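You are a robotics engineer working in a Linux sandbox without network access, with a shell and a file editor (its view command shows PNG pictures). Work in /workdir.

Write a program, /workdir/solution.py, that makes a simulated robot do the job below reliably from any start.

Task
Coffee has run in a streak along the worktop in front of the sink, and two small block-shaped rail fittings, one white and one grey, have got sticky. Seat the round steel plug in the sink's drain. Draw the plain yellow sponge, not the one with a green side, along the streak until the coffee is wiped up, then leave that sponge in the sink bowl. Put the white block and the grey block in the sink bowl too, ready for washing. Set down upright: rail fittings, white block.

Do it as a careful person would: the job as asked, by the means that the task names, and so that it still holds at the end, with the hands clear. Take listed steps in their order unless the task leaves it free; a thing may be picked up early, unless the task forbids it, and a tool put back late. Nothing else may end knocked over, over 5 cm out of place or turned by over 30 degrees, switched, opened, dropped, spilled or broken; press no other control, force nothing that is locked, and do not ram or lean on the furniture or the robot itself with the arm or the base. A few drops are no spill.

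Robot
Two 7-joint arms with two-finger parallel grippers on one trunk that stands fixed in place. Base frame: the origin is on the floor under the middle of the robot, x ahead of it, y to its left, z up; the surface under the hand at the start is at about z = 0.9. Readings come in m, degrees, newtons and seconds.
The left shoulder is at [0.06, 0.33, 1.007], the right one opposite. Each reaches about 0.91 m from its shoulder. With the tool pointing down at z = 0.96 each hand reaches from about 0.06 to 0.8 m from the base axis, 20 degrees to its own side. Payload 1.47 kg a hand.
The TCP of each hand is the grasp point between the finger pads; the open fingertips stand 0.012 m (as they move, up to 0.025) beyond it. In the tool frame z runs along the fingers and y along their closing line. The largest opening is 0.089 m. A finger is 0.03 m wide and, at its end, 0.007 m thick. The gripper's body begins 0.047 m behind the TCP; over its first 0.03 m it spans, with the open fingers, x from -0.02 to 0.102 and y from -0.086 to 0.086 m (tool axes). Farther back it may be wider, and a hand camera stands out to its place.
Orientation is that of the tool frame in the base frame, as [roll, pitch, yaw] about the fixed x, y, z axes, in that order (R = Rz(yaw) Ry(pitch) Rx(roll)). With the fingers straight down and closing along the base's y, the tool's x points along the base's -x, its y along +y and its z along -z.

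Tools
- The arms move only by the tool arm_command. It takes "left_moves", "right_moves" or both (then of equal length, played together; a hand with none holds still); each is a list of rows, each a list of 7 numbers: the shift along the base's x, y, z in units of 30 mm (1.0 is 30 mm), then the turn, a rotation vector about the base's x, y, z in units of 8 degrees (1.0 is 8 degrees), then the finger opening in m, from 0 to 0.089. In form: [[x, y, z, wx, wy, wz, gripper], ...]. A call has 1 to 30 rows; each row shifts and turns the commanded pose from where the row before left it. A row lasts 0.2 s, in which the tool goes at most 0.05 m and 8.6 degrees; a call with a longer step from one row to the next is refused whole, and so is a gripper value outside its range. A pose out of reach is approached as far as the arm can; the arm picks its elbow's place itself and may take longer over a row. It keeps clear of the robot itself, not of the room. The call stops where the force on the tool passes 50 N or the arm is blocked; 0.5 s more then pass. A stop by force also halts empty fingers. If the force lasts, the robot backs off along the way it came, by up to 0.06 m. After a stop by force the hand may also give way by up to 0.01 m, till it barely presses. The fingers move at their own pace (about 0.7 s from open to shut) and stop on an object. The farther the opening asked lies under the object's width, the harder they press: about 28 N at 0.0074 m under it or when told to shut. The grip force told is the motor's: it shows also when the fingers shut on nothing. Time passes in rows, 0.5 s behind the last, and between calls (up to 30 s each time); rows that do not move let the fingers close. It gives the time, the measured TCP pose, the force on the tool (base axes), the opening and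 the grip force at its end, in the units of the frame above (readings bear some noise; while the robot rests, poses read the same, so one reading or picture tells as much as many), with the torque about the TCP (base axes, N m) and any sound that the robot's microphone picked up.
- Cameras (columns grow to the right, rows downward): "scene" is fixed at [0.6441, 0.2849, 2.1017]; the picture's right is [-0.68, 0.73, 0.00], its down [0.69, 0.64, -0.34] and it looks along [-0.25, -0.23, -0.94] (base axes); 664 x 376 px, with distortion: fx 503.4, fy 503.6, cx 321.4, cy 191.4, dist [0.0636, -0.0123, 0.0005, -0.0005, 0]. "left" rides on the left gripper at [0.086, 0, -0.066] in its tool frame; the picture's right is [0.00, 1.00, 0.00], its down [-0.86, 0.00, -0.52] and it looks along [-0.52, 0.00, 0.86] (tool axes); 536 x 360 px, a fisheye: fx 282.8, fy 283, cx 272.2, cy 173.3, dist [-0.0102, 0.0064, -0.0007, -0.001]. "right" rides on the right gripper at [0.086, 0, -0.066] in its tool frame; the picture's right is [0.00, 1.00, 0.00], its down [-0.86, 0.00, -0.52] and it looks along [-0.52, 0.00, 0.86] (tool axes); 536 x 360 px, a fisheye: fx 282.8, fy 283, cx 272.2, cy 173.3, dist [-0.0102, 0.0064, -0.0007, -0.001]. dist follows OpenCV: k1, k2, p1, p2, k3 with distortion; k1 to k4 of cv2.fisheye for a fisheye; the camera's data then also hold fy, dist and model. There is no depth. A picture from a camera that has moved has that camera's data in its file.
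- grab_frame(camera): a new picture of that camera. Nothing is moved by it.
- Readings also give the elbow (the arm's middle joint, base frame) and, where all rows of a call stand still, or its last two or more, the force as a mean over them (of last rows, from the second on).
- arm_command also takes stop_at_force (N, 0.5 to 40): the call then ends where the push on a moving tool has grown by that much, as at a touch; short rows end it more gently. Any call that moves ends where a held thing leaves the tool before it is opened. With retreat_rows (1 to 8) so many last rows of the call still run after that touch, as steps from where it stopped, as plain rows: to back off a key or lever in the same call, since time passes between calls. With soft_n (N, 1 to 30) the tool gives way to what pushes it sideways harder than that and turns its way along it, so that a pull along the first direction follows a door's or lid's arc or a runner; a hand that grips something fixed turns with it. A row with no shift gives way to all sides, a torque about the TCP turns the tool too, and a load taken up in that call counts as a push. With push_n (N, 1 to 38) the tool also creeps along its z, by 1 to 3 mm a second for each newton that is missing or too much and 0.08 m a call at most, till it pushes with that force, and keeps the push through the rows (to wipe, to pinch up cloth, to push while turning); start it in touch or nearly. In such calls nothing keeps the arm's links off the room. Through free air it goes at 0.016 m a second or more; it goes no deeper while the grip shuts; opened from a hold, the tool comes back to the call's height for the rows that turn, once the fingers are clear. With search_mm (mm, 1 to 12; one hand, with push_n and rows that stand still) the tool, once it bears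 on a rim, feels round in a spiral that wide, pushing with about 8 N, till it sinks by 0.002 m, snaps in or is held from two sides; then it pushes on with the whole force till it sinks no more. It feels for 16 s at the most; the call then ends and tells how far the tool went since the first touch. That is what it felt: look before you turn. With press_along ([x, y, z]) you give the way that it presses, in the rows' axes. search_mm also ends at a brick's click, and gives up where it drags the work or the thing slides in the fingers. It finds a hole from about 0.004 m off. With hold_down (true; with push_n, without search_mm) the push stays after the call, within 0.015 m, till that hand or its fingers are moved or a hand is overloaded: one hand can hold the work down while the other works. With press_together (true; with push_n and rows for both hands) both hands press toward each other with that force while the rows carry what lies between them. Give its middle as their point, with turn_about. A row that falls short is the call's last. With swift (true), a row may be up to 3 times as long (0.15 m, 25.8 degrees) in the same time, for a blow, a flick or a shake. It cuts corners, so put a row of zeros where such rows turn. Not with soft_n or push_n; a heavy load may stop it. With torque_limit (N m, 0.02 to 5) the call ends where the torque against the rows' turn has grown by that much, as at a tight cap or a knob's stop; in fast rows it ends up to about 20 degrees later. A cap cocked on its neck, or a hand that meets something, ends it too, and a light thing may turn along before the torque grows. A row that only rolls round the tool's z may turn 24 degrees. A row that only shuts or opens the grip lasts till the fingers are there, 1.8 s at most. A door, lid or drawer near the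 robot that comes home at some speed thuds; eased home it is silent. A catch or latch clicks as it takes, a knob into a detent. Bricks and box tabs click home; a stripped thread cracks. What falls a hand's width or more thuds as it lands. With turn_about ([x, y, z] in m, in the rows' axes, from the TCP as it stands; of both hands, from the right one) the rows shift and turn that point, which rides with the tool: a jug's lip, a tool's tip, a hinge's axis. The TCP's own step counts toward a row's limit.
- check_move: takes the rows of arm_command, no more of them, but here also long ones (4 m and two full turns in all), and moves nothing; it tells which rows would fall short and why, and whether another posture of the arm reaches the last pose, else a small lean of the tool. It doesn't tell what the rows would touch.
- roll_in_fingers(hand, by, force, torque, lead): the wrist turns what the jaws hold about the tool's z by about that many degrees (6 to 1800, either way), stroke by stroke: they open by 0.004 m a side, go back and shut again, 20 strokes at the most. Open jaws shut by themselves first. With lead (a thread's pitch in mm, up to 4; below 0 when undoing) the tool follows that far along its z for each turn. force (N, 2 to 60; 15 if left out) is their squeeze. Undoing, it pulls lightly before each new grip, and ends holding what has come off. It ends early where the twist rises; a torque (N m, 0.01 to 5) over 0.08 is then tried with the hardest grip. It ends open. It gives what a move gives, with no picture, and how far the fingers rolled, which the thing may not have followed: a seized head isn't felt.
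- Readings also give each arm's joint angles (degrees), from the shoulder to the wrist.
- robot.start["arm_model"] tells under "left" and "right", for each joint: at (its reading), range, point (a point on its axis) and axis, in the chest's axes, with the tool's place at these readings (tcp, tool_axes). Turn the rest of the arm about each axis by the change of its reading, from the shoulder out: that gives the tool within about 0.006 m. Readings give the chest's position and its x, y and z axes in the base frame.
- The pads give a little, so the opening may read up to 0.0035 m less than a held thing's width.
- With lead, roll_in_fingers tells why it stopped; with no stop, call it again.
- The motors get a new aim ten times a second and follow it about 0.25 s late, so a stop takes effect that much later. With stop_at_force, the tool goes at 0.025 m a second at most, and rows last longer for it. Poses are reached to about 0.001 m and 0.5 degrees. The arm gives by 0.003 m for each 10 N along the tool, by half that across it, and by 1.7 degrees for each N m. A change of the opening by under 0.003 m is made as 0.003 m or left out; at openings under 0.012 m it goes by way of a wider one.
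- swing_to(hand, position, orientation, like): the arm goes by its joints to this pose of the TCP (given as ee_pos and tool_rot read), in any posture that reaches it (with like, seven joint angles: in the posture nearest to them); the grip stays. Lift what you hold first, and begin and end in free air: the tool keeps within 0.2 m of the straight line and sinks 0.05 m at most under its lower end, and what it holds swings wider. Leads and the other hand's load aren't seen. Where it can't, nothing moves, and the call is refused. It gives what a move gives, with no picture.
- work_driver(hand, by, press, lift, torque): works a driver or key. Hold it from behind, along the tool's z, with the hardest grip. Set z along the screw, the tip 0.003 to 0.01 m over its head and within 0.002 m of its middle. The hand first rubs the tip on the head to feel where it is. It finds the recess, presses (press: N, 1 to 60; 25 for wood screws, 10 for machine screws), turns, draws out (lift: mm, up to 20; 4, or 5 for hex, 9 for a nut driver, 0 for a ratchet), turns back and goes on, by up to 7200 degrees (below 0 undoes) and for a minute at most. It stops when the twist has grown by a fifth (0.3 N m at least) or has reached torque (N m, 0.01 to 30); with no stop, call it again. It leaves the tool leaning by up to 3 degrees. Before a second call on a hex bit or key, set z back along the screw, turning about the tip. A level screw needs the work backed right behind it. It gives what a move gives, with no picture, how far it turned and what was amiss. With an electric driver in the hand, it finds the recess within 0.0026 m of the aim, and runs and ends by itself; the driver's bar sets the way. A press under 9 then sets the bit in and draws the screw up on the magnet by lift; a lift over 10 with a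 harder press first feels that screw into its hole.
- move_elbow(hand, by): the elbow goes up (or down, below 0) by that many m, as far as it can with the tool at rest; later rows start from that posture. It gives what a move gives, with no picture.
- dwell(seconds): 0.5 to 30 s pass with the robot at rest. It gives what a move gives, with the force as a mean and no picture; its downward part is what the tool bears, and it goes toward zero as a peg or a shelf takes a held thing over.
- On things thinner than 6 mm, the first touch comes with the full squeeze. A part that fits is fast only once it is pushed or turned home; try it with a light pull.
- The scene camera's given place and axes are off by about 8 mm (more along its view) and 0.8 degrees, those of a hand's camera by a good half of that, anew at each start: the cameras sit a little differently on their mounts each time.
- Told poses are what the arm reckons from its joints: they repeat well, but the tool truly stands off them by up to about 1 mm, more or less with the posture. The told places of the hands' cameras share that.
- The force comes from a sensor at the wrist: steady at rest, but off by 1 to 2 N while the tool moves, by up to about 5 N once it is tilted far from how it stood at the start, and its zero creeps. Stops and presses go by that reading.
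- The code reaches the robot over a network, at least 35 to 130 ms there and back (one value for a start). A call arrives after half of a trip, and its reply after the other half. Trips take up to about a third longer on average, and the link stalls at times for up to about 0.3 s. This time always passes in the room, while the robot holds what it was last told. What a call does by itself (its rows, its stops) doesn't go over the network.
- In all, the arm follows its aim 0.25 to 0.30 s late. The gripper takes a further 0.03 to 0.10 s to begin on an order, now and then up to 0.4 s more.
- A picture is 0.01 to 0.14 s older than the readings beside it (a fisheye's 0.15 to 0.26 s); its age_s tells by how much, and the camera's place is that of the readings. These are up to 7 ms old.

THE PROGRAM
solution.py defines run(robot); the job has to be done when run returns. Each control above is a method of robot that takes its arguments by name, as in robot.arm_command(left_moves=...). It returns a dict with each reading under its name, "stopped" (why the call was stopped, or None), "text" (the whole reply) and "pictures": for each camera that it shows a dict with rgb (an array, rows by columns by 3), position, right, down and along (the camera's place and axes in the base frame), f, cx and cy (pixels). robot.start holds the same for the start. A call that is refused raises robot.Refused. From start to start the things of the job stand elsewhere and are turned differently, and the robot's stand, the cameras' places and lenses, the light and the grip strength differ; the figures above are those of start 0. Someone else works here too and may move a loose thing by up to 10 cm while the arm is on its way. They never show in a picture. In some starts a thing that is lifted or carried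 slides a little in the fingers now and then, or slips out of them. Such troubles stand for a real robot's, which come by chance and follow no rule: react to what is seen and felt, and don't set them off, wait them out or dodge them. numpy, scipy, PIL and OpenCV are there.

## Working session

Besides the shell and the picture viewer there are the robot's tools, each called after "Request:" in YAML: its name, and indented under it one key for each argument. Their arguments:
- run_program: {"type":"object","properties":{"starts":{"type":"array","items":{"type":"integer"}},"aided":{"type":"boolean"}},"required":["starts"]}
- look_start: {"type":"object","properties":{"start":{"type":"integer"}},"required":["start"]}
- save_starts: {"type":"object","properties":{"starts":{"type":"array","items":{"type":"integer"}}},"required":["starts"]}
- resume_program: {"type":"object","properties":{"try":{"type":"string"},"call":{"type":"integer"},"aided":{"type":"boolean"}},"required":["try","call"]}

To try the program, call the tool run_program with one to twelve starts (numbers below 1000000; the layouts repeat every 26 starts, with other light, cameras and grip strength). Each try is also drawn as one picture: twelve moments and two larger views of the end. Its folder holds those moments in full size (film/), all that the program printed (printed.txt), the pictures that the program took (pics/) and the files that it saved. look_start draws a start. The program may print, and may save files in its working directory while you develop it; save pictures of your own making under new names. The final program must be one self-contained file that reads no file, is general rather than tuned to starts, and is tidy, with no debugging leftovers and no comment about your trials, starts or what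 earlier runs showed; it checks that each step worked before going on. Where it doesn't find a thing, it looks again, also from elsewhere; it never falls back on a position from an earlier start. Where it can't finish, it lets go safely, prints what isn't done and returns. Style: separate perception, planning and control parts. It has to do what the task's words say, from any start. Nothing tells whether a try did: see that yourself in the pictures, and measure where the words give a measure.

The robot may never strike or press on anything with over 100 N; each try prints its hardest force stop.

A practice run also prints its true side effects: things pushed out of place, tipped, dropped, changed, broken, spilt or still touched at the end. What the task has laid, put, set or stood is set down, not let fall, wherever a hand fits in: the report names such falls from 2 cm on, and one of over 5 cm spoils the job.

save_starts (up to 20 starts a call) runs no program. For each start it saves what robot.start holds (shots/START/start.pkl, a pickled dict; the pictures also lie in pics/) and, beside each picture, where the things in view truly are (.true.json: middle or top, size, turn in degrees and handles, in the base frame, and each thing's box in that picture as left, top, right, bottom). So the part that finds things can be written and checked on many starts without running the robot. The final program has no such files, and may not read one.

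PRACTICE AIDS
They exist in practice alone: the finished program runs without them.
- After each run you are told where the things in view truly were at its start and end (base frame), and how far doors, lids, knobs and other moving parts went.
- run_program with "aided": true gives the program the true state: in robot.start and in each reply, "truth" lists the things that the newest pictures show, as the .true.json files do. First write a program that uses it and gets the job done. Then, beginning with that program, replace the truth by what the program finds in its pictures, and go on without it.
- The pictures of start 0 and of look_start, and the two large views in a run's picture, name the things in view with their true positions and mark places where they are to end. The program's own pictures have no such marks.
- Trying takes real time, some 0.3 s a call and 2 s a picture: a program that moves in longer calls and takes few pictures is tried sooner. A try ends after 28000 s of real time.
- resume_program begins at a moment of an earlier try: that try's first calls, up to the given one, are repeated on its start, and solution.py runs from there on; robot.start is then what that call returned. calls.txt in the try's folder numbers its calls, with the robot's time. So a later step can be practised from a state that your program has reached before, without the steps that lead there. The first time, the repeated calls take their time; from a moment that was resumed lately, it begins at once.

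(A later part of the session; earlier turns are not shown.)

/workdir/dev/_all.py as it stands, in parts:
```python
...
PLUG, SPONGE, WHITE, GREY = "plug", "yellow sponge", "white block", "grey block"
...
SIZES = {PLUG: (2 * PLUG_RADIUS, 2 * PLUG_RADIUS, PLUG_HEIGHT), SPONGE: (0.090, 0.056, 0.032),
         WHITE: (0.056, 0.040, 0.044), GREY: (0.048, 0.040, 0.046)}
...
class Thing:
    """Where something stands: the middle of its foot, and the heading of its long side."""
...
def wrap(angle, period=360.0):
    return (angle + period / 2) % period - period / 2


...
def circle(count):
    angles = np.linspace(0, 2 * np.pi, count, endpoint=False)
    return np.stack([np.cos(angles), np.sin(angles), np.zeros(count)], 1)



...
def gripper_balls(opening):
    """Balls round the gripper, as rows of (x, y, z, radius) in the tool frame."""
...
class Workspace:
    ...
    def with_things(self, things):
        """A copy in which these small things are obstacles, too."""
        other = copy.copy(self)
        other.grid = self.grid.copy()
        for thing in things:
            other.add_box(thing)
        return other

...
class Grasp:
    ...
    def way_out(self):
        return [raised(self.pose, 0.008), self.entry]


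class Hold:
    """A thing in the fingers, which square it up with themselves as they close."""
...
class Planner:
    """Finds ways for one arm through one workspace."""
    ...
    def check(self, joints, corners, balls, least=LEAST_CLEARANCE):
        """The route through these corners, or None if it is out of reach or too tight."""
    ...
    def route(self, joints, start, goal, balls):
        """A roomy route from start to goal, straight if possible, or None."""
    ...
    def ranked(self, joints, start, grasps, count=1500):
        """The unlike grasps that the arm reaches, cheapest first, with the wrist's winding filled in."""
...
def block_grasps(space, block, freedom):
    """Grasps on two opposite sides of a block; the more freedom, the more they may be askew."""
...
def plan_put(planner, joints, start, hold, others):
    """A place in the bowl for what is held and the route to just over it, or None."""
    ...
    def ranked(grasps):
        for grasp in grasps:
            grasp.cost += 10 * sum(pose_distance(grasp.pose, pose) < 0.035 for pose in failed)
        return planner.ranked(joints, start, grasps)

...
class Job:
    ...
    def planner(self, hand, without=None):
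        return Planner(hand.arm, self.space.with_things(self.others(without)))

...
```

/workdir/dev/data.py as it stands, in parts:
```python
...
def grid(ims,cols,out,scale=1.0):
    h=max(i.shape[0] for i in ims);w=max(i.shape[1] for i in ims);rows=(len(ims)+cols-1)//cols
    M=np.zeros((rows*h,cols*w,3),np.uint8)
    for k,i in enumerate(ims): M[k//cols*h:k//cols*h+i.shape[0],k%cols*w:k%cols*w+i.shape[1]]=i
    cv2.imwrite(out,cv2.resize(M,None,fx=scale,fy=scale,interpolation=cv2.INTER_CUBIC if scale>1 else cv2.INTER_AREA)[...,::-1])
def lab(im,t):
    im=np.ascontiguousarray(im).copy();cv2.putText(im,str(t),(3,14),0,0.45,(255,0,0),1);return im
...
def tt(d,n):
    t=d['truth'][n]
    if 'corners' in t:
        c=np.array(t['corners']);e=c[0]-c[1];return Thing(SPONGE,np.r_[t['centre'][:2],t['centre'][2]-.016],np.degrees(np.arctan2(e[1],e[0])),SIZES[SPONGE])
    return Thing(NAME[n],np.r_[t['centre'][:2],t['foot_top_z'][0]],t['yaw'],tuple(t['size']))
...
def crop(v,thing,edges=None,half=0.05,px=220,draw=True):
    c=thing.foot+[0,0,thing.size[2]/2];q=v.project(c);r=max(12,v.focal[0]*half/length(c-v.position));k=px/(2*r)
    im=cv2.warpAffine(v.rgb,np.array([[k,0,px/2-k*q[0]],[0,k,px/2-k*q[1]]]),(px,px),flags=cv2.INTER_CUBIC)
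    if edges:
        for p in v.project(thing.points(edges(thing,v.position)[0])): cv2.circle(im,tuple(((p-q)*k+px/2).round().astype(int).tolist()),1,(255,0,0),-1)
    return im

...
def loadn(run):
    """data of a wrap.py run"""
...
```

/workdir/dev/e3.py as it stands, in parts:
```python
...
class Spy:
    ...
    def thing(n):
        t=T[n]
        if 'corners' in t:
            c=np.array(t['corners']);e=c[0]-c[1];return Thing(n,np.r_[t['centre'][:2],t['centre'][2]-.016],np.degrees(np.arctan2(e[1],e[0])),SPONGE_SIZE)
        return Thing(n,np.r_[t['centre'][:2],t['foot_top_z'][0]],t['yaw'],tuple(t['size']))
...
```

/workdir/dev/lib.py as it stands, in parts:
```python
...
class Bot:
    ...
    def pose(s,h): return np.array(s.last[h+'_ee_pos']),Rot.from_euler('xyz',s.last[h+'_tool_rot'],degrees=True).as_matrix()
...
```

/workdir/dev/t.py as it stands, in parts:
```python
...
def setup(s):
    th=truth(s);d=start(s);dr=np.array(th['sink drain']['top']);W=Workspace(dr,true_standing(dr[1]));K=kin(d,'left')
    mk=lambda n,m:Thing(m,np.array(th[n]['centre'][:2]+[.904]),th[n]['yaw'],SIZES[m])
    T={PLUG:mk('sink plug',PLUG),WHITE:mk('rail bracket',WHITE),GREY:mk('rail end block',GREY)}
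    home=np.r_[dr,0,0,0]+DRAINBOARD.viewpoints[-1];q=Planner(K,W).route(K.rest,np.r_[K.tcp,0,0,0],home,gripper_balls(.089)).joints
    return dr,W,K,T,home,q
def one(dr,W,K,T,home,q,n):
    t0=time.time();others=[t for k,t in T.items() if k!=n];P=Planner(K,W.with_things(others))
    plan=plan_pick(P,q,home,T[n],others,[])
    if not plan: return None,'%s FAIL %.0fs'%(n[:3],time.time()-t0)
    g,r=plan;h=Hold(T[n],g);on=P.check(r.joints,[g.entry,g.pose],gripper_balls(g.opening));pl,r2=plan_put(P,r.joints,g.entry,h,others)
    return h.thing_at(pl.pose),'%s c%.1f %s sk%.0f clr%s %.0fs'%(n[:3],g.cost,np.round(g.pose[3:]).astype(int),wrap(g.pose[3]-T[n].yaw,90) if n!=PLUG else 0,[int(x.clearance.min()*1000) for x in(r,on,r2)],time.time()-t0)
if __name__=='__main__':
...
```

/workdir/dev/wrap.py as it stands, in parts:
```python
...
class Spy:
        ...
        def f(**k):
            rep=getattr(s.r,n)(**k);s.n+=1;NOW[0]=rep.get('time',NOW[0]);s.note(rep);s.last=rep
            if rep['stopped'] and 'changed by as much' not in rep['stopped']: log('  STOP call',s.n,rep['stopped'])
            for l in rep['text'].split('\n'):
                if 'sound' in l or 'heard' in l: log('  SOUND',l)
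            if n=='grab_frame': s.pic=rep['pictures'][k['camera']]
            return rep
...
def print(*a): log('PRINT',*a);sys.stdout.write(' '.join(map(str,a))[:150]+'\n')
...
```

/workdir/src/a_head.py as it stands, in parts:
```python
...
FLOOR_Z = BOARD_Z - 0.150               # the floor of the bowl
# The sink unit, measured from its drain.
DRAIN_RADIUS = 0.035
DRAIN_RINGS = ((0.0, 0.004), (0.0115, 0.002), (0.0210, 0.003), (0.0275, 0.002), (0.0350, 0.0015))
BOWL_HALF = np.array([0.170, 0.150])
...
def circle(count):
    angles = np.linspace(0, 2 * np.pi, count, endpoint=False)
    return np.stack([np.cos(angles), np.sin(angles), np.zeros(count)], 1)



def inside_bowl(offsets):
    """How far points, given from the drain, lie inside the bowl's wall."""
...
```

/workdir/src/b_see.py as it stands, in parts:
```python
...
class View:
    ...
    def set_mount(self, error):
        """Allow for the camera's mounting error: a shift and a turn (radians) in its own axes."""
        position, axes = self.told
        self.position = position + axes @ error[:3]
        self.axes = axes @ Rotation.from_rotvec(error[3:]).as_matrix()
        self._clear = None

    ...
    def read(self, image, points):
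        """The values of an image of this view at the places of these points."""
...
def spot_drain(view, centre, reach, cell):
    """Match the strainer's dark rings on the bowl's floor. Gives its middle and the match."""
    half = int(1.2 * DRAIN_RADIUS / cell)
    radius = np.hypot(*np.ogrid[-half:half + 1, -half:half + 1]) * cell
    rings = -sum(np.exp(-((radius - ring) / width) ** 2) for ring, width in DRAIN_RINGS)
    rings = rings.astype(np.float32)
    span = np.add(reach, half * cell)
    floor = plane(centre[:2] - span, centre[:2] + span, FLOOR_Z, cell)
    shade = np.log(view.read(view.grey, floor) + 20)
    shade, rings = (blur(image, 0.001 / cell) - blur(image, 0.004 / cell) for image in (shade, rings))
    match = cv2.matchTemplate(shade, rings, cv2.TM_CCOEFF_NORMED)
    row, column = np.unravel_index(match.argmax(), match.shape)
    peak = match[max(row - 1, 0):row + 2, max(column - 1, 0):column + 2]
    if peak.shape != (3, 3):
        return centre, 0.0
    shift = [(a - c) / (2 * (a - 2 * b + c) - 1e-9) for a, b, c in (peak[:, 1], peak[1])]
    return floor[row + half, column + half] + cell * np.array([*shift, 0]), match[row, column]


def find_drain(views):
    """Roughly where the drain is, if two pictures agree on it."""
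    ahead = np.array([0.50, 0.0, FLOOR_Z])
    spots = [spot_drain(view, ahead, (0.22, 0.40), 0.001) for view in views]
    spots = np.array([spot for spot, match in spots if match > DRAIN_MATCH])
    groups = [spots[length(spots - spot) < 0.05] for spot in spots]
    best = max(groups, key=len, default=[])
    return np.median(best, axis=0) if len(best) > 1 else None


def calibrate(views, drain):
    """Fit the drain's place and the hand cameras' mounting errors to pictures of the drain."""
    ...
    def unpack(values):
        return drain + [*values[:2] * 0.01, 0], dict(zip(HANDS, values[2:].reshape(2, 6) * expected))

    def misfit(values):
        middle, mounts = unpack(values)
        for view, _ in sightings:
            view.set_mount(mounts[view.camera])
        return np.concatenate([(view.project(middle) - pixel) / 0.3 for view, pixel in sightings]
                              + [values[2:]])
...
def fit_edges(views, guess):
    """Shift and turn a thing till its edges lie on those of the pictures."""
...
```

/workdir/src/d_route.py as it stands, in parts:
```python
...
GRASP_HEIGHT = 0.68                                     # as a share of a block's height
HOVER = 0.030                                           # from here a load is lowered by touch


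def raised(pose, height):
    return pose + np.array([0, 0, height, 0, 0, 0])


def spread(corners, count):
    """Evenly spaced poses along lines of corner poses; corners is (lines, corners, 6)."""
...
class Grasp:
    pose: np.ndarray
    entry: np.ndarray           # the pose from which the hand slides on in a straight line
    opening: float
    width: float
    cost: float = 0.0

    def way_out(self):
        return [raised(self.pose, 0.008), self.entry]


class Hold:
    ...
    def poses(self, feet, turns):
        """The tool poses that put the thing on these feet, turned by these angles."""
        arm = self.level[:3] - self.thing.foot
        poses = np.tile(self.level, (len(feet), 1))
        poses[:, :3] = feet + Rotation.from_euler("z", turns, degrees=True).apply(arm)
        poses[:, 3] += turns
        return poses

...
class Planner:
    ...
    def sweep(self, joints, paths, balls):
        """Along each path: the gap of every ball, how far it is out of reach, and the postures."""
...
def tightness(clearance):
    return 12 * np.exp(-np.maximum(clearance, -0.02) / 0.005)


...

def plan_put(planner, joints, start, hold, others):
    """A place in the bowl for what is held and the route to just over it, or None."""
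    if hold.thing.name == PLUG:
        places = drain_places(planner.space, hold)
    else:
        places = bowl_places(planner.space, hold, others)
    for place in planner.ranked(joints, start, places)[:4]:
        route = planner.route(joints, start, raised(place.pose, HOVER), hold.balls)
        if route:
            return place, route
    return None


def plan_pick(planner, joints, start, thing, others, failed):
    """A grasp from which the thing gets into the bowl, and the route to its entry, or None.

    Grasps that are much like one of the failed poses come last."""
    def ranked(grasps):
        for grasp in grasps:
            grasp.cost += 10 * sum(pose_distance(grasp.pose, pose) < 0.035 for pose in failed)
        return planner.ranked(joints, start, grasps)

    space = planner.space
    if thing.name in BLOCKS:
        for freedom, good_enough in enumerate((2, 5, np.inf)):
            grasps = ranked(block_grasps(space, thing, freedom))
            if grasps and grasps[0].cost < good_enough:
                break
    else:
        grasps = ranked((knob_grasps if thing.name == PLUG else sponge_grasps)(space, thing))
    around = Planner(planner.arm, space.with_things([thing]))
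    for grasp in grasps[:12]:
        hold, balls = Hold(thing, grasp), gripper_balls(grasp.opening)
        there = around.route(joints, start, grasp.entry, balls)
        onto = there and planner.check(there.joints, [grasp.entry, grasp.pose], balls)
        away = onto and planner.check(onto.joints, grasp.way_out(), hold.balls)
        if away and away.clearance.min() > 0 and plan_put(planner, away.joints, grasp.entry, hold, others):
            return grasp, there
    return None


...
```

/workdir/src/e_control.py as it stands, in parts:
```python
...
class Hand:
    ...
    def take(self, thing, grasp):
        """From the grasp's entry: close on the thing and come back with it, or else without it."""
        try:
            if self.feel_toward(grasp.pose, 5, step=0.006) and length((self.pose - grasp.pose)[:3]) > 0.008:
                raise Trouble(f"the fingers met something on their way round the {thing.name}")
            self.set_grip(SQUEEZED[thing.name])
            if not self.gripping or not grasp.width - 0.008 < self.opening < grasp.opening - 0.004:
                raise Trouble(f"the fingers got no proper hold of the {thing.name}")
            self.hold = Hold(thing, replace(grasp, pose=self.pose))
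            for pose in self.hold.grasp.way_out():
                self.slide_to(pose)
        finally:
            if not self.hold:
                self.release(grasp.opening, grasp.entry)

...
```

```bash
cd /workdir; cat dev/core.py dev/t8.py; head -8 runs/011_start107/log.txt | cut -c1-300; ls runs/011_start107 runs/011_start107/film
```

```text
import sys,glob; sys.path.insert(0,'/workdir/dev')
exec(compile(''.join(open(f).read() for f in sorted(glob.glob('/workdir/src/*.py'))),'/workdir/dev/_all.py','exec'))
open('/workdir/dev/_all.py','w').write(''.join(open(f).read() for f in sorted(glob.glob('/workdir/src/*.py'))))
import pickle,json
def start(s): return pickle.load(open(f'/workdir/shots/{s}/start.pkl','rb'))
def truth(s):
    th={}
    for c in ['scene','left','right']:
        for t in json.load(open(f'/workdir/shots/{s}/pics/000_{c}.true.json'))['things']: th[t['name']]=t
    return th
def true_standing(y0):
    T=lambda n,x,y,yaw=0,z=0.904:Thing(n,np.array([x,y+y0+0.001,z]),yaw)
    return [T('water bottle',.538,.344),T('red spray',.635,.358,-98),T('white spray',.5,.436,98),T('floor cleaner',.632,.453),T('toilet cleaner',.715,.423),T('washing tub',.64,-.375,0,0.9)]
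def kin(d,h): return Kinematics(d['arm_model'][h],np.array(d['chest position']),d['chest axes'])
from t import *
import core
def why(P,q,home,G,n=6):
    G=sorted(G,key=lambda g:g.cost);print('  grasps',len(G))
    for g in G[:n]:
        B=gripper_balls(g.opening);o=[]
        for w in (0,-360,360):
            sh=np.array([0,0,0,w,0,0]);y=g.pose[3]+w
            if not -20<y<350: continue
            path=np.concatenate([spread(np.array([[home,g.entry+sh]]),32)[0],spread(np.array([[g.entry+sh,g.pose+sh]]),4)[0]],1)
            gaps,strain,post=P.sweep(q,path,B);gp=gaps[0,-4:].min(0);k=gp[:len(B)].argmin();m=gp[len(B):].argmin()
            o.append('y%.0f tool %.0f %s arm %.0f #%d room %.0f miss %.3f'%(y,gp[k]*1000,np.round(B[k,:3]*1000).astype(int),gp[len(B)+m]*1000,m,P.arm.room_in_joints(post[0,-4:]).min(),P.arm.follow(q,path)[1][0,-4]))
        print('   ',np.round(g.pose[3:]),'%.1f'%g.cost,o)
dr,W,K,T,home,q=setup(21);P=Planner(K,W.with_things([T[WHITE],T[GREY]]))
why(P,q,home,knob_grasps(P.space,T[PLUG]),8)
P=Planner(K,W);why(P,q,home,block_grasps(P.space,T[GREY],True));print(len(P.ranked(q,home,block_grasps(P.space,T[GREY],True))))
dr,W,K,T,home,q=setup(25);P=Planner(K,W);why(P,q,home,block_grasps(P.space,T[GREY],True),10)
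63 cal [ 0.4847 -0.0508  0.754 ] 7 5
63 found 12 ['plug', 'white', 'grey '] plug [0.335, 0.166, 0.904] y0 s0.81 err[-1, 0] | white [0.426, 0.181, 0.904] y29 s0.72 err[-1, 0] | grey  [0.621, 0.158, 0.904] y126 s0.83 err[-2, 0]
63 found 6 ['yello'] yello [0.438, -0.34, 0.9] y171 s0.60 err[-2, 0]
63 tub [154, -380] s0.60 wat [51, 343] 0 s0.74 red [152, 360] 261 s0.65 whi [14, 435] 91 s0.83 flo [137, 457] 0 s0.74 toi [229, 423] 0 s0.76
63 pick plug ([0.335, 0.166, 0.936, 0.0, 0.0, 0.0], 'c2.4 op0.044 clr0.027')
77   entry True plug [0.335, 0.165, 0.904] y0 s0.62 err[-1, -1]
84   took op 0.0179 short 0.0015 call 58
92   release at [0.485, -0.049, 0.786, 0.1, 0.2, -0.0] op 0.0179 call 60 dz 0.0001
runs/011_start107:
calls.txt
data.pkl
film
film.png
log.txt
pics
printed.txt
solution.py

runs/011_start107/film:
00_0s.png
01_24s.png
02_50s.png
03_80s.png
04_107s.png
05_136s.png
06_161s.png
07_202s.png
08_254s.png
09_319s.png
10_414s.png
11_516s.png
```

```bash
cd /workdir/dev; cat > t10.py <<'E'
from t import *
def dbg(P,q,home,thing,others,n=12):
    space=P.space
    for freedom in range(3):
        G=block_grasps(space,thing,freedom);R=P.ranked(q,home,G);print('freedom',freedom,len(G),len(R),R and '%.1f'%R[0].cost)
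    around=Planner(P.arm,space.with_things([thing]))
    for g in R[:n]:
        hold,balls=Hold(thing,g),gripper_balls(g.opening)
        there=around.route(q,home,g.entry,balls)
        onto=there and P.check(there.joints,[g.entry,g.pose],balls)
        away=onto and P.check(onto.joints,g.way_out(),hold.balls)
        put=away and plan_put(P,away.joints,g.entry,hold,others)
        print(np.round(g.pose[3:]),'sk %.0f c%.1f'%(wrap(g.pose[3]-thing.yaw,90),g.cost),np.round(g.entry[:3]-g.pose[:3],3),[x and '%.0f'%(x.clearance.min()*1000) for x in (there,onto,away)],bool(put))
if __name__=='__main__':
    dr,W,K,T,home,q=setup(3)
    print(T[GREY].foot,dr)
    g=Thing(GREY,np.array([0.62,0.158,0.904]),126,SIZES[GREY])
    oth=[Thing(SPONGE,np.array([.563,-.113,.754]),50,SIZES[SPONGE]),Thing(WHITE,np.array([.405,.009,.754]),57,SIZES[WHITE]),Thing(PLUG,dr,0,SIZES[PLUG])]
    P=Planner(K,W.with_things(oth));dbg(P,q,home,g,oth)
E
OMP_NUM_THREADS=1 python3 t10.py
```

```text
[0.623 0.158 0.904] [ 0.485 -0.051  0.754]
freedom 0 28 2 5.7
freedom 1 2798 41 4.3
freedom 2 12386 49 4.3
[136. -25.  -8.] sk 10 c4.3 [-0.026  0.012  0.058] ['14', '12', None] False
[140. -25.  -6.] sk 14 c4.4 [-0.025  0.012  0.059] ['13', '11', None] False
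[130. -20. -10.] sk 4 c4.5 [-0.023  0.01   0.06 ] ['14', '12', None] False
[130. -25. -12.] sk 4 c4.7 [-0.028  0.012  0.058] ['14', '12', None] False
[209. -50.   2.] sk -7 c4.7 [-0.045 -0.022  0.042] ['24', '10', None] False
[212. -50.   4.] sk -4 c4.8 [-0.044 -0.023  0.042] ['23', '9', None] False
[144. -25.  -4.] sk 18 c4.9 [-0.025  0.013  0.059] ['12', '11', None] False
[202. -50.   0.] sk -14 c5.0 [-0.046 -0.019  0.042] ['26', '11', None] False
[133. -30. -12.] sk 7 c5.0 [-0.032  0.014  0.055] ['13', '11', '4'] True
[119. -20. -12.] sk -7 c5.2 [-0.012 -0.007  0.064] ['14', '13', None] False
[40. 50.  6.] sk 4 c5.3 [-0.034 -0.037  0.042] ['24', '8', None] False
[43. 50.  4.] sk 7 c5.3 [-0.033 -0.037  0.042] ['22', '8', None] False
```

View /workdir/runs/011_start107/film/11_516s.png

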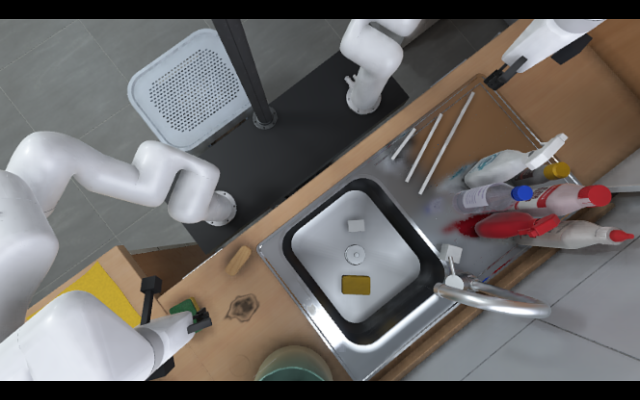

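```bash
cd /workdir; python3 - <<'E'
import re
p='src/d_route.py';s=open(p).read()
s=s.replace('''    cost: float = 0.0

    def way_out(self):
        return [raised(self.pose, 0.008), self.entry]
''','''    cost: float = 0.0
    way_out: tuple = ()         # the poses through which the load is taken off
''')
s=s.replace('''def plan_put(planner, joints, start, hold, others):''','''def plan_way_out(planner, joints, hold):
    """A route that lifts the load a little and then draws it off the roomiest way, or None."""
    lifted = raised(hold.grasp.pose, LIFT)
    rises = np.radians([5, 25, 45, 65])
    ways = np.vstack([[0, 0, 1]] + [circle(16) * np.cos(rise) + [0, 0, np.sin(rise)] for rise in rises])
    ends = lifted + 0.065 * np.pad(ways, ((0, 0), (0, 3)))
    paths = spread(np.array([[lifted, end] for end in ends]), 12)[0]
    gaps, strain, _ = planner.sweep(joints, paths, hold.balls)
    costs = tightness(gaps).sum((1, 2)) + 100 * strain.sum(1) - 0.1 * ways[:, 2]
    for end in ends[np.argsort(costs)[:3]]:
        route = planner.check(joints, [lifted, end], hold.balls)
        if route and route.clearance.min() > 0:
            return route
    return None


def plan_put(planner, joints, start, hold, others):''')
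s=s.replace('''        away = onto and planner.check(onto.joints, grasp.way_out(), hold.balls)
        if away and away.clearance.min() > 0 and plan_put(planner, away.joints, grasp.entry, hold, others):
            return grasp, there
''','''        away = onto and plan_way_out(planner, onto.joints, hold)
        if away and plan_put(planner, away.joints, away.poses[-1], hold, others):
            return replace(grasp, way_out=away.poses[[0, -1]]), there
''')
s=s.replace('''HOVER = 0.030                                           # from here a load is lowered by touch
''','''LIFT = 0.010                                            # a load is first lifted straight up by this
HOVER = 0.030                                           # from here a load is lowered by touch
''')
open(p,'w').write(s)
p='src/e_control.py';s=open(p).read()
s=s.replace("for pose in self.hold.grasp.way_out():","for pose in grasp.way_out:")
open(p,'w').write(s)
p='dev/t10.py';s=open(p).read()
s=s.replace("P.check(onto.joints,g.way_out(),hold.balls)","plan_way_out(P,onto.joints,hold)").replace("plan_put(P,away.joints,g.entry,","plan_put(P,away.joints,away.poses[-1],").replace("np.round(g.entry[:3]-g.pose[:3],3)","away and np.round(away.poses[-1,:3]-g.pose[:3],3)")
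open(p,'w').write(s)
p='dev/t.py';s=open(p).read()
s=s.replace("pl,r2=plan_put(P,r.joints,g.entry,h,others)","aw=P.check(on.joints,g.way_out,h.balls);pl,r2=plan_put(P,aw.joints,g.way_out[-1],h,others)").replace("for x in(r,on,r2)","for x in(r,on,aw,r2)")
open(p,'w').write(s)
E
cd dev; OMP_NUM_THREADS=1 python3 t10.py; grep -n "found\|pick\|entry\|PRINT\|took" ../runs/011_start129/log.txt | cut -c1-190 | tail -32
```

```text
[0.623 0.158 0.904] [ 0.485 -0.051  0.754]
freedom 0 28 2 5.7
freedom 1 2798 41 4.3
freedom 2 12386 49 4.3
[136. -25.  -8.] sk 10 c4.3 [-0.059  0.     0.037] ['14', '12', '9'] True
[140. -25.  -6.] sk 14 c4.4 [-0.059  0.     0.037] ['13', '11', '9'] True
[130. -20. -10.] sk 4 c4.5 [-0.059  0.     0.037] ['14', '12', '8'] True
[130. -25. -12.] sk 4 c4.7 [-0.059  0.     0.037] ['14', '12', '8'] True
[209. -50.   2.] sk -7 c4.7 [-0.059  0.     0.037] ['24', '10', '6'] True
[212. -50.   4.] sk -4 c4.8 [-0.059  0.     0.037] ['23', '9', '6'] True
[144. -25.  -4.] sk 18 c4.9 [-0.059  0.     0.037] ['12', '11', '9'] True
[202. -50.   0.] sk -14 c5.0 [-0.054  0.023  0.037] ['26', '11', '7'] True
[133. -30. -12.] sk 7 c5.0 [-0.059  0.     0.037] ['13', '11', '8'] True
[119. -20. -12.] sk -7 c5.2 [-0.059  0.     0.037] ['14', '13', '8'] True
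[40. 50.  6.] sk 4 c5.3 [-0.059  0.     0.037] ['24', '8', '4'] False
[43. 50.  4.] sk 7 c5.3 [-0.059  0.     0.037] ['22', '8', '4'] False
11:114 pick yellow sponge ([0.438, -0.291, 0.933, -8.912, 0.0, 0.0], 'c0.9 op0.080 clr0.030')
12:119   entry True yello [0.438, -0.29, 0.9] y170 s0.69 err[-2, 0]
13:127   took op 0.0412 short 0.0019 call 86
18:209 found 4 ['plug', 'yello'] plug [0.486, -0.002, 0.754] y0 s0.79 err[0, -1] | yello [0.402, -0.061, 0.754] y140 s0.69 err[-1, -1]
19:230 found 5 ['grey ', 'white'] grey  [0.733, 0.332, 0.904] y54 s0.68 err[-4, -4] | white [0.439, 0.233, 0.904] y164 s0.72 err[0, -1]
20:230 pick white block ([0.439, 0.233, 0.944, -15.91, 0.0, 0.0], 'c0.6 op0.062 clr0.030')
21:237   entry True white [0.439, 0.234, 0.904] y163 s0.79 err[0, 0]
22:244   took op 0.0395 short 0.0011 call 151
24:267 found 4 ['plug', 'white', 'yello'] plug [0.486, -0.001, 0.754] y0 s0.77 err[0, 0] | white [0.405, 0.057, 0.754] y60 s0.74 err[-1, -1] | yello [0.401, -0.06, 0.754] y140 s0.76 err[-2, 
25:289 found 5 ['grey '] grey  [0.734, 0.333, 0.904] y53 s0.69 err[-3, -3]
26:289 pick grey block None
27:289 PRINT Setback in standing the grey block in the bowl: there is no room for the hand round the grey block
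28:313 found 5 ['grey '] grey  [0.733, 0.332, 0.904] y52 s0.66 err[-4, -4]
29:313 pick grey block None
30:313 PRINT Setback in standing the grey block in the bowl: there is no room for the hand round the grey block
31:340 found 5 ['grey '] grey  [0.734, 0.333, 0.904] y54 s0.69 err[-3, -3]
32:340 pick grey block None
33:340 PRINT Setback in standing the grey block in the bowl: there is no room for the hand round the grey block
34:367 found 5 ['grey '] grey  [0.732, 0.332, 0.904] y55 s0.68 err[-5, -4]
35:367 pick grey block None
36:367 PRINT Setback in standing the grey block in the bowl: there is no room for the hand round the grey block
37:393 found 5 ['grey '] grey  [0.733, 0.333, 0.904] y53 s0.68 err[-4, -3]
38:393 pick grey block None
39:393 PRINT Setback in standing the grey block in the bowl: there is no room for the hand round the grey block
40:419 found 5 ['grey '] grey  [0.733, 0.333, 0.904] y56 s0.68 err[-4, -3]
41:419 pick grey block None
42:419 PRINT Setback in standing the grey block in the bowl: there is no room for the hand round the grey block
43:442 found 5 ['grey '] grey  [0.732, 0.332, 0.904] y54 s0.67 err[-5, -4]
44:442 pick grey block ([0.725, 0.323, 0.95, 40.457, 5.0, 8.0], 'c13.7 op0.064 clr0.009')
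45:470   entry True grey  [0.734, 0.333, 0.904] y58 s0.88 err[-3, -3]
46:477   took op 0.0401 short 0.0014 call 281
48:508 found 4 ['grey ', 'plug', 'white', 'yello'] grey  [0.595, -0.0, 0.754] y12 s0.85 err[-2, 0] | plug [0.486, -0.003, 0.754] y0 s0.79 err[0, -2] | white [0.405, 0.057, 0.754] y59 s0.71 e
```

```bash
cd /workdir/dev; cat > t11.py <<'E'
from data import *
ims=[]
for run in ('011_start129','011_start107','011_start109','010_start99'):
    D,c=loadn(run)
    E=[d for d in D if d['tag'].endswith('pick_up')][-1:]
    F=[d for d in D if d['tag'].endswith('find')][-5:-2]
    for d in E+F:
        t=tt(d,'rail end block');ims.append(lab(crop(d['view'],t,edge_model,0.05,300),run[-3:]+d['tag'][-8:]))
    print(d['truth']['rail end block'])
grid(ims,4,'/workdir/dev/o.png')
E
OMP_NUM_THREADS=1 python3 t11.py
```

```text
{'name': 'rail end block', 'centre': [0.737, 0.336, 0.927], 'size': [0.048, 0.04, 0.046], 'yaw': 57.0, 'tilt': 0, 'foot_top_z': [0.904, 0.95]}
{'name': 'rail end block', 'centre': [0.623, 0.158, 0.927], 'size': [0.048, 0.04, 0.046], 'yaw': 127.0, 'tilt': 0, 'foot_top_z': [0.904, 0.95]}
{'name': 'rail end block', 'centre': [0.641, 0.166, 0.927], 'size': [0.048, 0.04, 0.046], 'yaw': 151.0, 'tilt': 0, 'foot_top_z': [0.904, 0.95]}
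{'name': 'rail end block', 'centre': [0.66, 0.165, 0.927], 'size': [0.048, 0.04, 0.046], 'yaw': 113.0, 'tilt': 0, 'foot_top_z': [0.904, 0.95]}
```

View /workdir/dev/o.png

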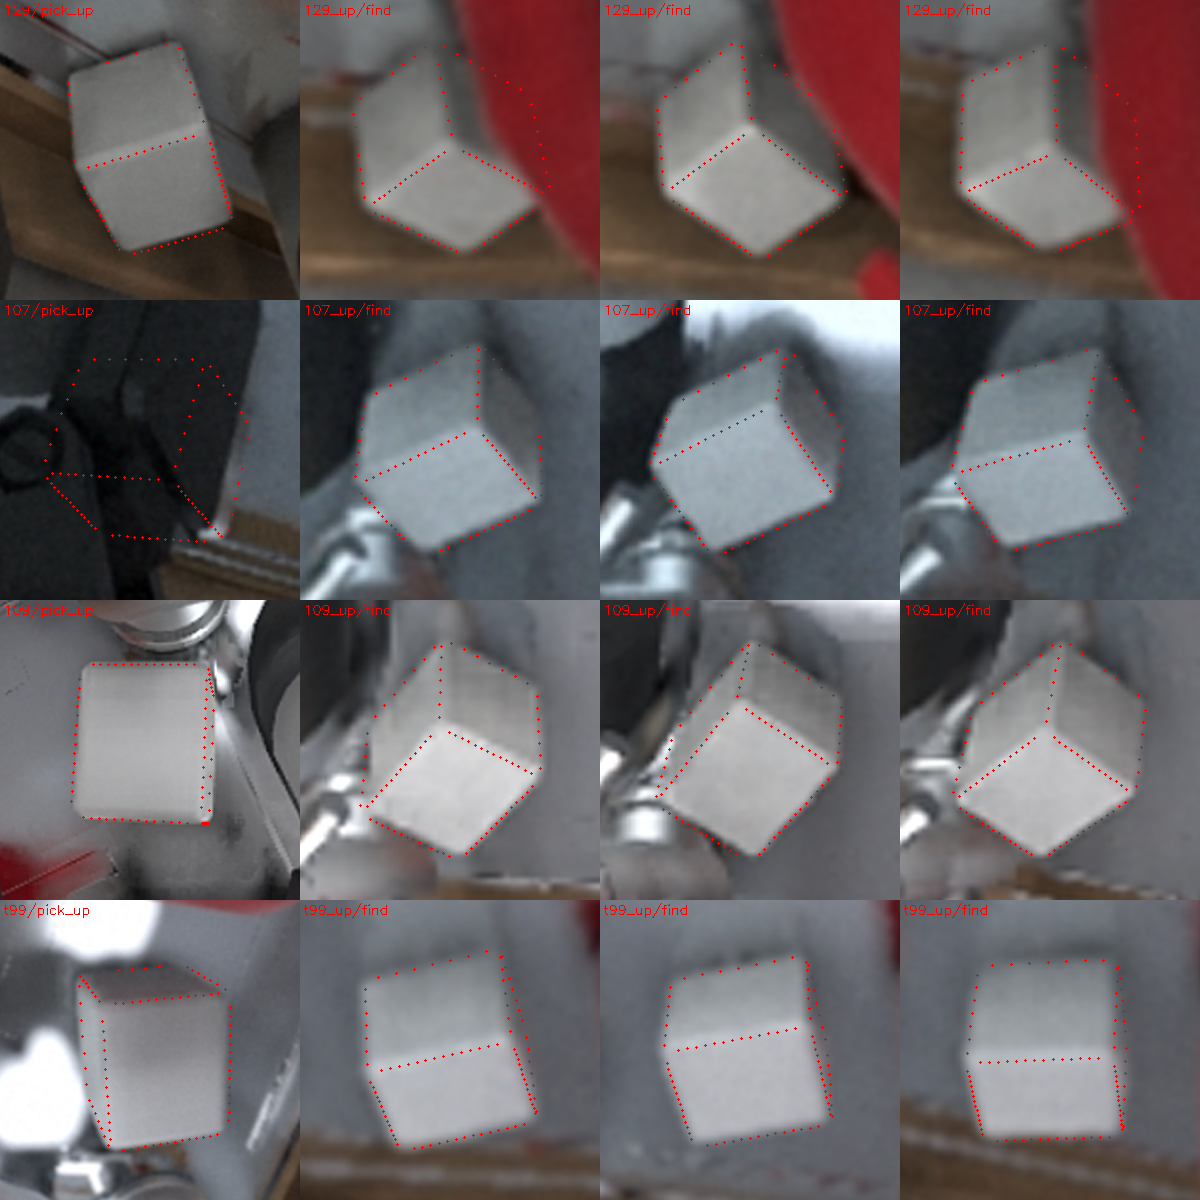

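```bash
cd /workdir/dev; cat > t12.py <<'E'
from data import *
import core
runs=sorted(os.path.basename(p) for p in glob.glob('/workdir/runs/01[01]_*'))
out=[]
for run in runs:
    D,c=loadn(run)
    B=[d for d in D if 'get_bearings' in d['tag']];V=[d['view'] for d in B]
    o=run[4:]
    for dz in (0,0.002,-0.002):
        core.FLOOR_Z=0.754+dz
        c2,M,n=calibrate(V,c*[1,1,0]+[0,0,0.754+dz])
        core.FLOOR_Z=0.754
        L=[v for v in V if v.camera=='left']
        for v in L:v.set_mount(M['left'])
        o+=' | dz%+d '%(dz*1000)
        for n in ('sink plug','rail bracket','rail end block'):
            t=tt(B[-1],n);f=fit_edges(L,t);e=(f.foot-t.foot)[:2]*1000;o+='%+.1f,%+.1f '%tuple(e);out.append((dz,*t.foot[:2],*e))
        if dz==0: o+=' dr%s M%s'%(np.round((c2[:2]-D[0]['truth']['sink drain']['top'][:2])*1000,1),np.round(M['left']*1000).astype(int))
    print(o,flush=True)
out=np.array(out)
for dz in (0,0.002,-0.002):
    a=out[out[:,0]==dz];A=np.c_[np.ones(len(a)),a[:,1]-.485]
    print(dz,np.linalg.lstsq(A,a[:,3:],rcond=None)[0].round(1).tolist(),np.sqrt((a[:,3:]**2).mean(0)))
E
OMP_NUM_THREADS=1 python3 t12.py
```

```text
start52 | dz+0 -0.3,-1.6 +0.1,-0.6 -0.9,-0.5  dr[ 0.  -0.2] M[-1  0  1  4  5  1] | dz+2 -0.3,-0.7 +0.4,-0.2 -0.3,-0.6  | dz-2 -0.5,+0.3 -0.6,-0.7 -1.5,-0.3 
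start99 | dz+0 -1.0,-2.2 -0.2,+0.4 -2.3,-0.8  dr[-0.5  0.2] M[  1   2  -5  -6  -2 -10] | dz+2 +0.2,-2.1 +0.4,+1.2 -1.5,-0.6  | dz-2 -1.5,-0.6 -0.7,+0.0 -3.0,-0.9 
start106 | dz+0 -0.9,-1.8 -0.3,+0.7 -2.0,-0.5  dr[-0.3  0.3] M[ 4 -3 -3 -9  8 -1] | dz+2 -0.6,-1.2 +0.2,+1.1 -1.1,-0.6  | dz-2 -0.9,-1.1 -0.7,+0.6 -2.8,-0.9 
start107 | dz+0 -0.1,-1.3 -0.6,-0.7 -1.9,-0.6  dr[-0.3  0.2] M[  7  -3  -2 -15   5  -1] | dz+2 -0.2,-1.4 -0.9,-0.1 -1.4,-0.5  | dz-2 -1.0,-0.4 -1.2,-0.7 -2.3,-0.4 
start109 | dz+0 +0.0,-0.6 -0.9,+0.5 -1.6,+0.4  dr[0.4 0.4] M[ 4 -1 -7 -9 -7 -1] | dz+2 -0.2,-0.7 -0.3,+1.2 -1.0,+0.3  | dz-2 -1.3,+0.3 -1.2,-0.0 -2.1,+0.5 
start110 | dz+0 -1.0,-2.7 -0.5,-0.2 -1.6,-0.7  dr[-0.3 -0.4] M[ 0 -1 -3 -7 -6  7] | dz+2 -0.8,-2.3 -0.1,-0.1 -0.6,-0.5  | dz-2 -0.8,-0.9 -0.8,-0.3 -1.7,-0.5 
start111 | dz+0 +0.5,-3.0 +0.5,-1.3 -1.6,-1.1  dr[ 0.2 -0.2] M[-4  1  2 -9 -4  5] | dz+2 +0.9,-2.5 +0.9,-0.7 -0.5,-1.1  | dz-2 -0.5,-2.1 -0.3,-1.9 -1.4,-1.0 
start115 | dz+0 +0.4,-2.1 -0.6,+0.2 -0.8,-0.9  dr[ 0.2 -0.2] M[6 4 1 4 6 3] | dz+2 +0.3,-1.5 +0.1,+0.3 -0.1,-0.9  | dz-2 -0.7,-0.3 -1.3,-0.7 -0.7,-0.8 
start116 | dz+0 -0.7,-2.2 -0.5,-1.0 -1.6,-1.0  dr[-0.5  0.4] M[ 1  3 -2 -6  3  2] | dz+2 -0.8,-1.2 -0.3,-0.0 -0.7,-0.8  | dz-2 -1.0,-0.1 -1.4,-1.0 -2.5,-1.3 
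start119 | dz+0 -0.1,-3.4 -0.3,-0.9 -0.8,-1.5  dr[ 0.4 -0.9] M[  2  -1  -2 -10  -5  -2] | dz+2 +0.1,-2.4 +0.4,-0.6 +0.1,-1.5  | dz-2 -0.0,-1.4 -0.9,-1.6 -2.1,-1.4 
start124 | dz+0 -0.4,-3.2 -0.1,-0.6 -1.0,-1.2  dr[ 0.2 -0.4] M[ 0  2 -4 -2  2  6] | dz+2 -0.1,-2.0 +0.4,-0.0 -0.3,-1.0  | dz-2 -0.3,-0.7 -0.6,-0.9 -1.8,-1.0 
start126 | dz+0 +0.0,-3.0 +0.0,-1.1 -1.0,-0.9  dr[-0.  -0.4] M[-2 -5 -7 -4  2  3] | dz+2 +0.1,-2.4 -0.1,-1.3 -0.2,-0.9  | dz-2 -0.8,-1.8 -0.4,-1.4 -1.6,-0.8 
start127 | dz+0 -1.0,-1.6 -1.5,+0.0 -2.0,-0.8  dr[-0.3  0.1] M[  6   4   2 -11  -1  -1] | dz+2 -1.2,-0.8 -0.8,+0.5 -1.3,-0.8  | dz-2 -1.1,-0.9 -2.1,-1.0 -2.8,-0.7 
start129 | dz+0 -0.1,-2.5 +0.5,-1.3 -3.5,-2.9  dr[-0.1 -0.4] M[-2 -4 -3 -4 -4 -3] | dz+2 -0.1,-1.9 +1.0,-1.1 -0.6,-2.2  | dz-2 -1.4,-0.5 +0.0,-1.7 -2.3,-2.0 
0 [[-0.7, -1.2], [-5.0, 2.7]] [1.12928311 1.58981246]
0.002 [[-0.3, -0.8], [-1.7, 1.0]] [0.66092124 1.25133236]
-0.002 [[-1.2, -0.8], [-4.4, -0.5]] [1.46507885 1.02301726]
```

```bash
cd /workdir/dev; sed -i 's/for dz in (0,0.002,-0.002):/for dz in (0.001,0.003,0.005):/' t12.py; OMP_NUM_THREADS=1 python3 t12.py | tail -6
```

```text
start126 | dz+1 +0.1,-2.6 -0.2,-1.2 -0.6,-1.0  | dz+3 -0.0,-1.7 +0.4,-1.0 +0.1,-0.9  | dz+5 -0.4,-0.2 +0.7,-1.1 +0.7,-1.0 
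start127 | dz+1 -1.1,-1.2 -1.1,+0.1 -1.5,-0.8  | dz+3 -1.6,-0.2 -0.4,+1.0 -1.0,-0.7  | dz+5 -1.5,+0.5 +0.4,+1.8 -0.1,-0.5 
start129 | dz+1 -0.1,-2.2 +0.8,-1.2 -1.4,-2.2  | dz+3 -0.3,-1.6 +1.1,-0.9 -0.2,-2.0  | dz+5 -0.7,+0.0 +1.2,-0.6 +0.3,-1.3 
0.001 [[-0.5, -1.0], [-3.1, 2.1]] [0.8172427  1.40559786]
0.003 [[-0.1, -0.7], [-0.4, 0.2]] [0.63330964 1.12687522]
0.005 [[0.1, -0.4], [2.2, -2.7]] [0.80110775 0.91702073]
```

```bash
cd /workdir; python3 - <<'E'
p='src/a_head.py';s=open(p).read()
s=s.replace("DRAIN_RADIUS = 0.035\n","DRAIN_RADIUS, STRAINER_HEIGHT = 0.035, 0.003\n")
s=s.replace("np.zeros(count)], 1)\n\n\n\n","np.zeros(count)], 1)\n\n\n")
open(p,'w').write(s)
p='src/b_see.py';s=open(p).read()
s=s.replace("centre[:2] + span, FLOOR_Z, cell)","centre[:2] + span, FLOOR_Z + STRAINER_HEIGHT, cell)")
s=s.replace("return np.median(best, axis=0) if len(best) > 1 else None","return np.array([*np.median(best, axis=0)[:2], FLOOR_Z]) if len(best) > 1 else None")
s=s.replace("""        middle, mounts = unpack(values)
        for view""","""        middle, mounts = unpack(values)
        middle[2] += STRAINER_HEIGHT
        for view""")
open(p,'w').write(s)
E
rm runs/*/cal.pkl; cd dev; cat > t13.py <<'E'
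from data import *
D,c=loadn('011_start109')
for n,t in D[-1]['truth'].items():
    if 'tap' in n or 'lever' in n or 'drain' in n: print(t)
for d in D[-12:]:
    print(d['tag'],d['t'],d['call'],[{k:v for k,v in t.items() if k not in('name','size')} for n,t in d['truth'].items() if 'lever' in n])
E
OMP_NUM_THREADS=1 python3 t13.py | cut -c1-420; tail -8 ../runs/011_start109/log.txt | cut -c1-200;tail -8 ../runs/011_start127/log.txt | cut -c1-200
```

```text
{'name': 'sink drain', 'top': [0.485, -0.051, 0.754], 'size': [0.024, 0.024], 'yaw': -90.0}
{'name': 'sink tap lever', 'centre': [0.668, 0.101, 0.992], 'handles': [[0.617, 0.123, 0.997]], 'moves': 'turns', 'axis': [0.45, 0.52, -0.72], 'pivot': [0.679, 0.11, 0.978], 'now': 0.2, 'shut_open': [0.0, 60.0]}
{'name': 'tap aerator', 'centre': [0.31, -0.7, 0.908], 'size': [0.024, 0.024, 0.016], 'yaw': -90.0, 'tilt': 0, 'foot_top_z': [0.9, 0.916]}
bring/check_bowl 268.3 163 [{'centre': [0.668, 0.101, 0.992], 'handles': [[0.617, 0.123, 0.997]], 'moves': 'turns', 'axis': [0.45, 0.52, -0.72], 'pivot': [0.679, 0.11, 0.978], 'now': -0.0, 'shut_open': [0.0, 60.0]}]
bring/check_bowl 271.8 166 [{'centre': [0.668, 0.101, 0.992], 'handles': [[0.617, 0.123, 0.997]], 'moves': 'turns', 'axis': [0.45, 0.52, -0.72], 'pivot': [0.679, 0.11, 0.978], 'now': -0.0, 'shut_open': [0.0, 60.0]}]
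bring/pick_up/find 277.1 169 [{'centre': [0.668, 0.101, 0.992], 'handles': [[0.617, 0.123, 0.997]], 'moves': 'turns', 'axis': [0.45, 0.52, -0.72], 'pivot': [0.679, 0.11, 0.978], 'now': -0.0, 'shut_open': [0.0, 60.0]}]
bring/pick_up/find 280.1 172 [{'centre': [0.668, 0.101, 0.992], 'handles': [[0.617, 0.123, 0.997]], 'moves': 'turns', 'axis': [0.45, 0.52, -0.72], 'pivot': [0.679, 0.11, 0.978], 'now': -0.0, 'shut_open': [0.0, 60.0]}]
bring/pick_up/find 283.1 175 [{'centre': [0.668, 0.101, 0.992], 'handles': [[0.617, 0.123, 0.997]], 'moves': 'turns', 'axis': [0.45, 0.52, -0.72], 'pivot': [0.679, 0.11, 0.978], 'now': -0.0, 'shut_open': [0.0, 60.0]}]
bring/pick_up/find 286.6 178 [{'centre': [0.668, 0.101, 0.992], 'handles': [[0.617, 0.123, 0.997]], 'moves': 'turns', 'axis': [0.45, 0.52, -0.72], 'pivot': [0.679, 0.11, 0.978], 'now': -0.0, 'shut_open': [0.0, 60.0]}]
bring/pick_up/find 290.0 181 [{'centre': [0.668, 0.101, 0.992], 'handles': [[0.617, 0.123, 0.997]], 'moves': 'turns', 'axis': [0.45, 0.52, -0.72], 'pivot': [0.679, 0.11, 0.978], 'now': -0.0, 'shut_open': [0.0, 60.0]}]
bring/pick_up 313.1 185 [{'centre': [0.668, 0.101, 0.992], 'handles': [[0.617, 0.123, 0.997]], 'moves': 'turns', 'axis': [0.45, 0.52, -0.72], 'pivot': [0.679, 0.11, 0.978], 'now': -0.0, 'shut_open': [0.0, 60.0]}]
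bring/check_bowl 339.4 195 [{'centre': [0.668, 0.101, 0.992], 'handles': [[0.617, 0.123, 0.997]], 'moves': 'turns', 'axis': [0.45, 0.52, -0.72], 'pivot': [0.679, 0.11, 0.978], 'now': 0.2, 'shut_open': [0.0, 60.0]}]
bring/check_bowl 345.7 199 [{'centre': [0.668, 0.101, 0.992], 'handles': [[0.617, 0.123, 0.997]], 'moves': 'turns', 'axis': [0.45, 0.52, -0.72], 'pivot': [0.679, 0.11, 0.978], 'now': 0.2, 'shut_open': [0.0, 60.0]}]
bring/check_bowl 348.6 202 [{'centre': [0.668, 0.101, 0.992], 'handles': [[0.617, 0.123, 0.997]], 'moves': 'turns', 'axis': [0.45, 0.52, -0.72], 'pivot': [0.679, 0.11, 0.978], 'now': 0.2, 'shut_open': [0.0, 60.0]}]
bring/check_bowl 352.1 205 [{'centre': [0.668, 0.101, 0.992], 'handles': [[0.617, 0.123, 0.997]], 'moves': 'turns', 'axis': [0.45, 0.52, -0.72], 'pivot': [0.679, 0.11, 0.978], 'now': 0.2, 'shut_open': [0.0, 60.0]}]
272 found 4 ['plug', 'white', 'yello'] plug [0.486, -0.052, 0.754] y0 s0.77 err[1, -1] | white [0.586, 0.009, 0.754] y42 s0.81 err[-1, 0] | yello [0.564, -0.112, 0.754] y66 s0.67 err[0, 0]
290 found 5 ['grey '] grey  [0.639, 0.167, 0.904] y148 s0.75 err[-2, 1]
290 pick grey block ([0.623, 0.174, 0.942, 148.071, -35.0, -10.0], 'c7.2 op0.066 clr0.007')
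313   entry True grey  [0.641, 0.166, 0.904] y151 s0.84 err[0, 0]
322   took op 0.04 short 0.0006 call 189
334   release at [0.41, -0.115, 0.794, 73.1, -35.3, -0.2] op 0.04 call 191 dz 0.0011
352 found 4 ['grey ', 'plug', 'white', 'yello'] grey  [0.404, -0.133, 0.754] y74 s0.82 err[-1, 0] | plug [0.485, -0.051, 0.754] y0 s0.79 err[0, 0] | white [0.586, 0.01, 0.754] y41 s0.80 err[-1, 1] | y
358 end
255 found 4 ['plug', 'white', 'yello'] plug [0.486, -0.0, 0.754] y0 s0.65 err[0, 1] | white [0.586, 0.019, 0.754] y84 s0.77 err[-1, 0] | yello [0.406, -0.06, 0.754] y125 s0.70 err[-1, 1]
274 found 5 ['grey '] grey  [0.625, 0.228, 0.904] y91 s0.86 err[-2, 0]
274 pick grey block ([0.625, 0.228, 0.951, 91.236, 0.0, 2.0], 'c2.7 op0.063 clr0.014')
287   entry True grey  [0.626, 0.226, 0.904] y91 s0.79 err[-1, -2]
296   took op 0.0403 short 0.0011 call 189
304   release at [0.404, 0.059, 0.803, 135.6, 0.1, 0.1] op 0.04 call 191 dz 0.0008
321 found 4 ['grey ', 'plug', 'white', 'yello'] grey  [0.404, 0.058, 0.754] y135 s0.84 err[-1, 0] | plug [0.487, -0.002, 0.754] y0 s0.68 err[1, -1] | white [0.586, 0.02, 0.754] y83 s0.75 err[-1, 1] | 
326 end
```

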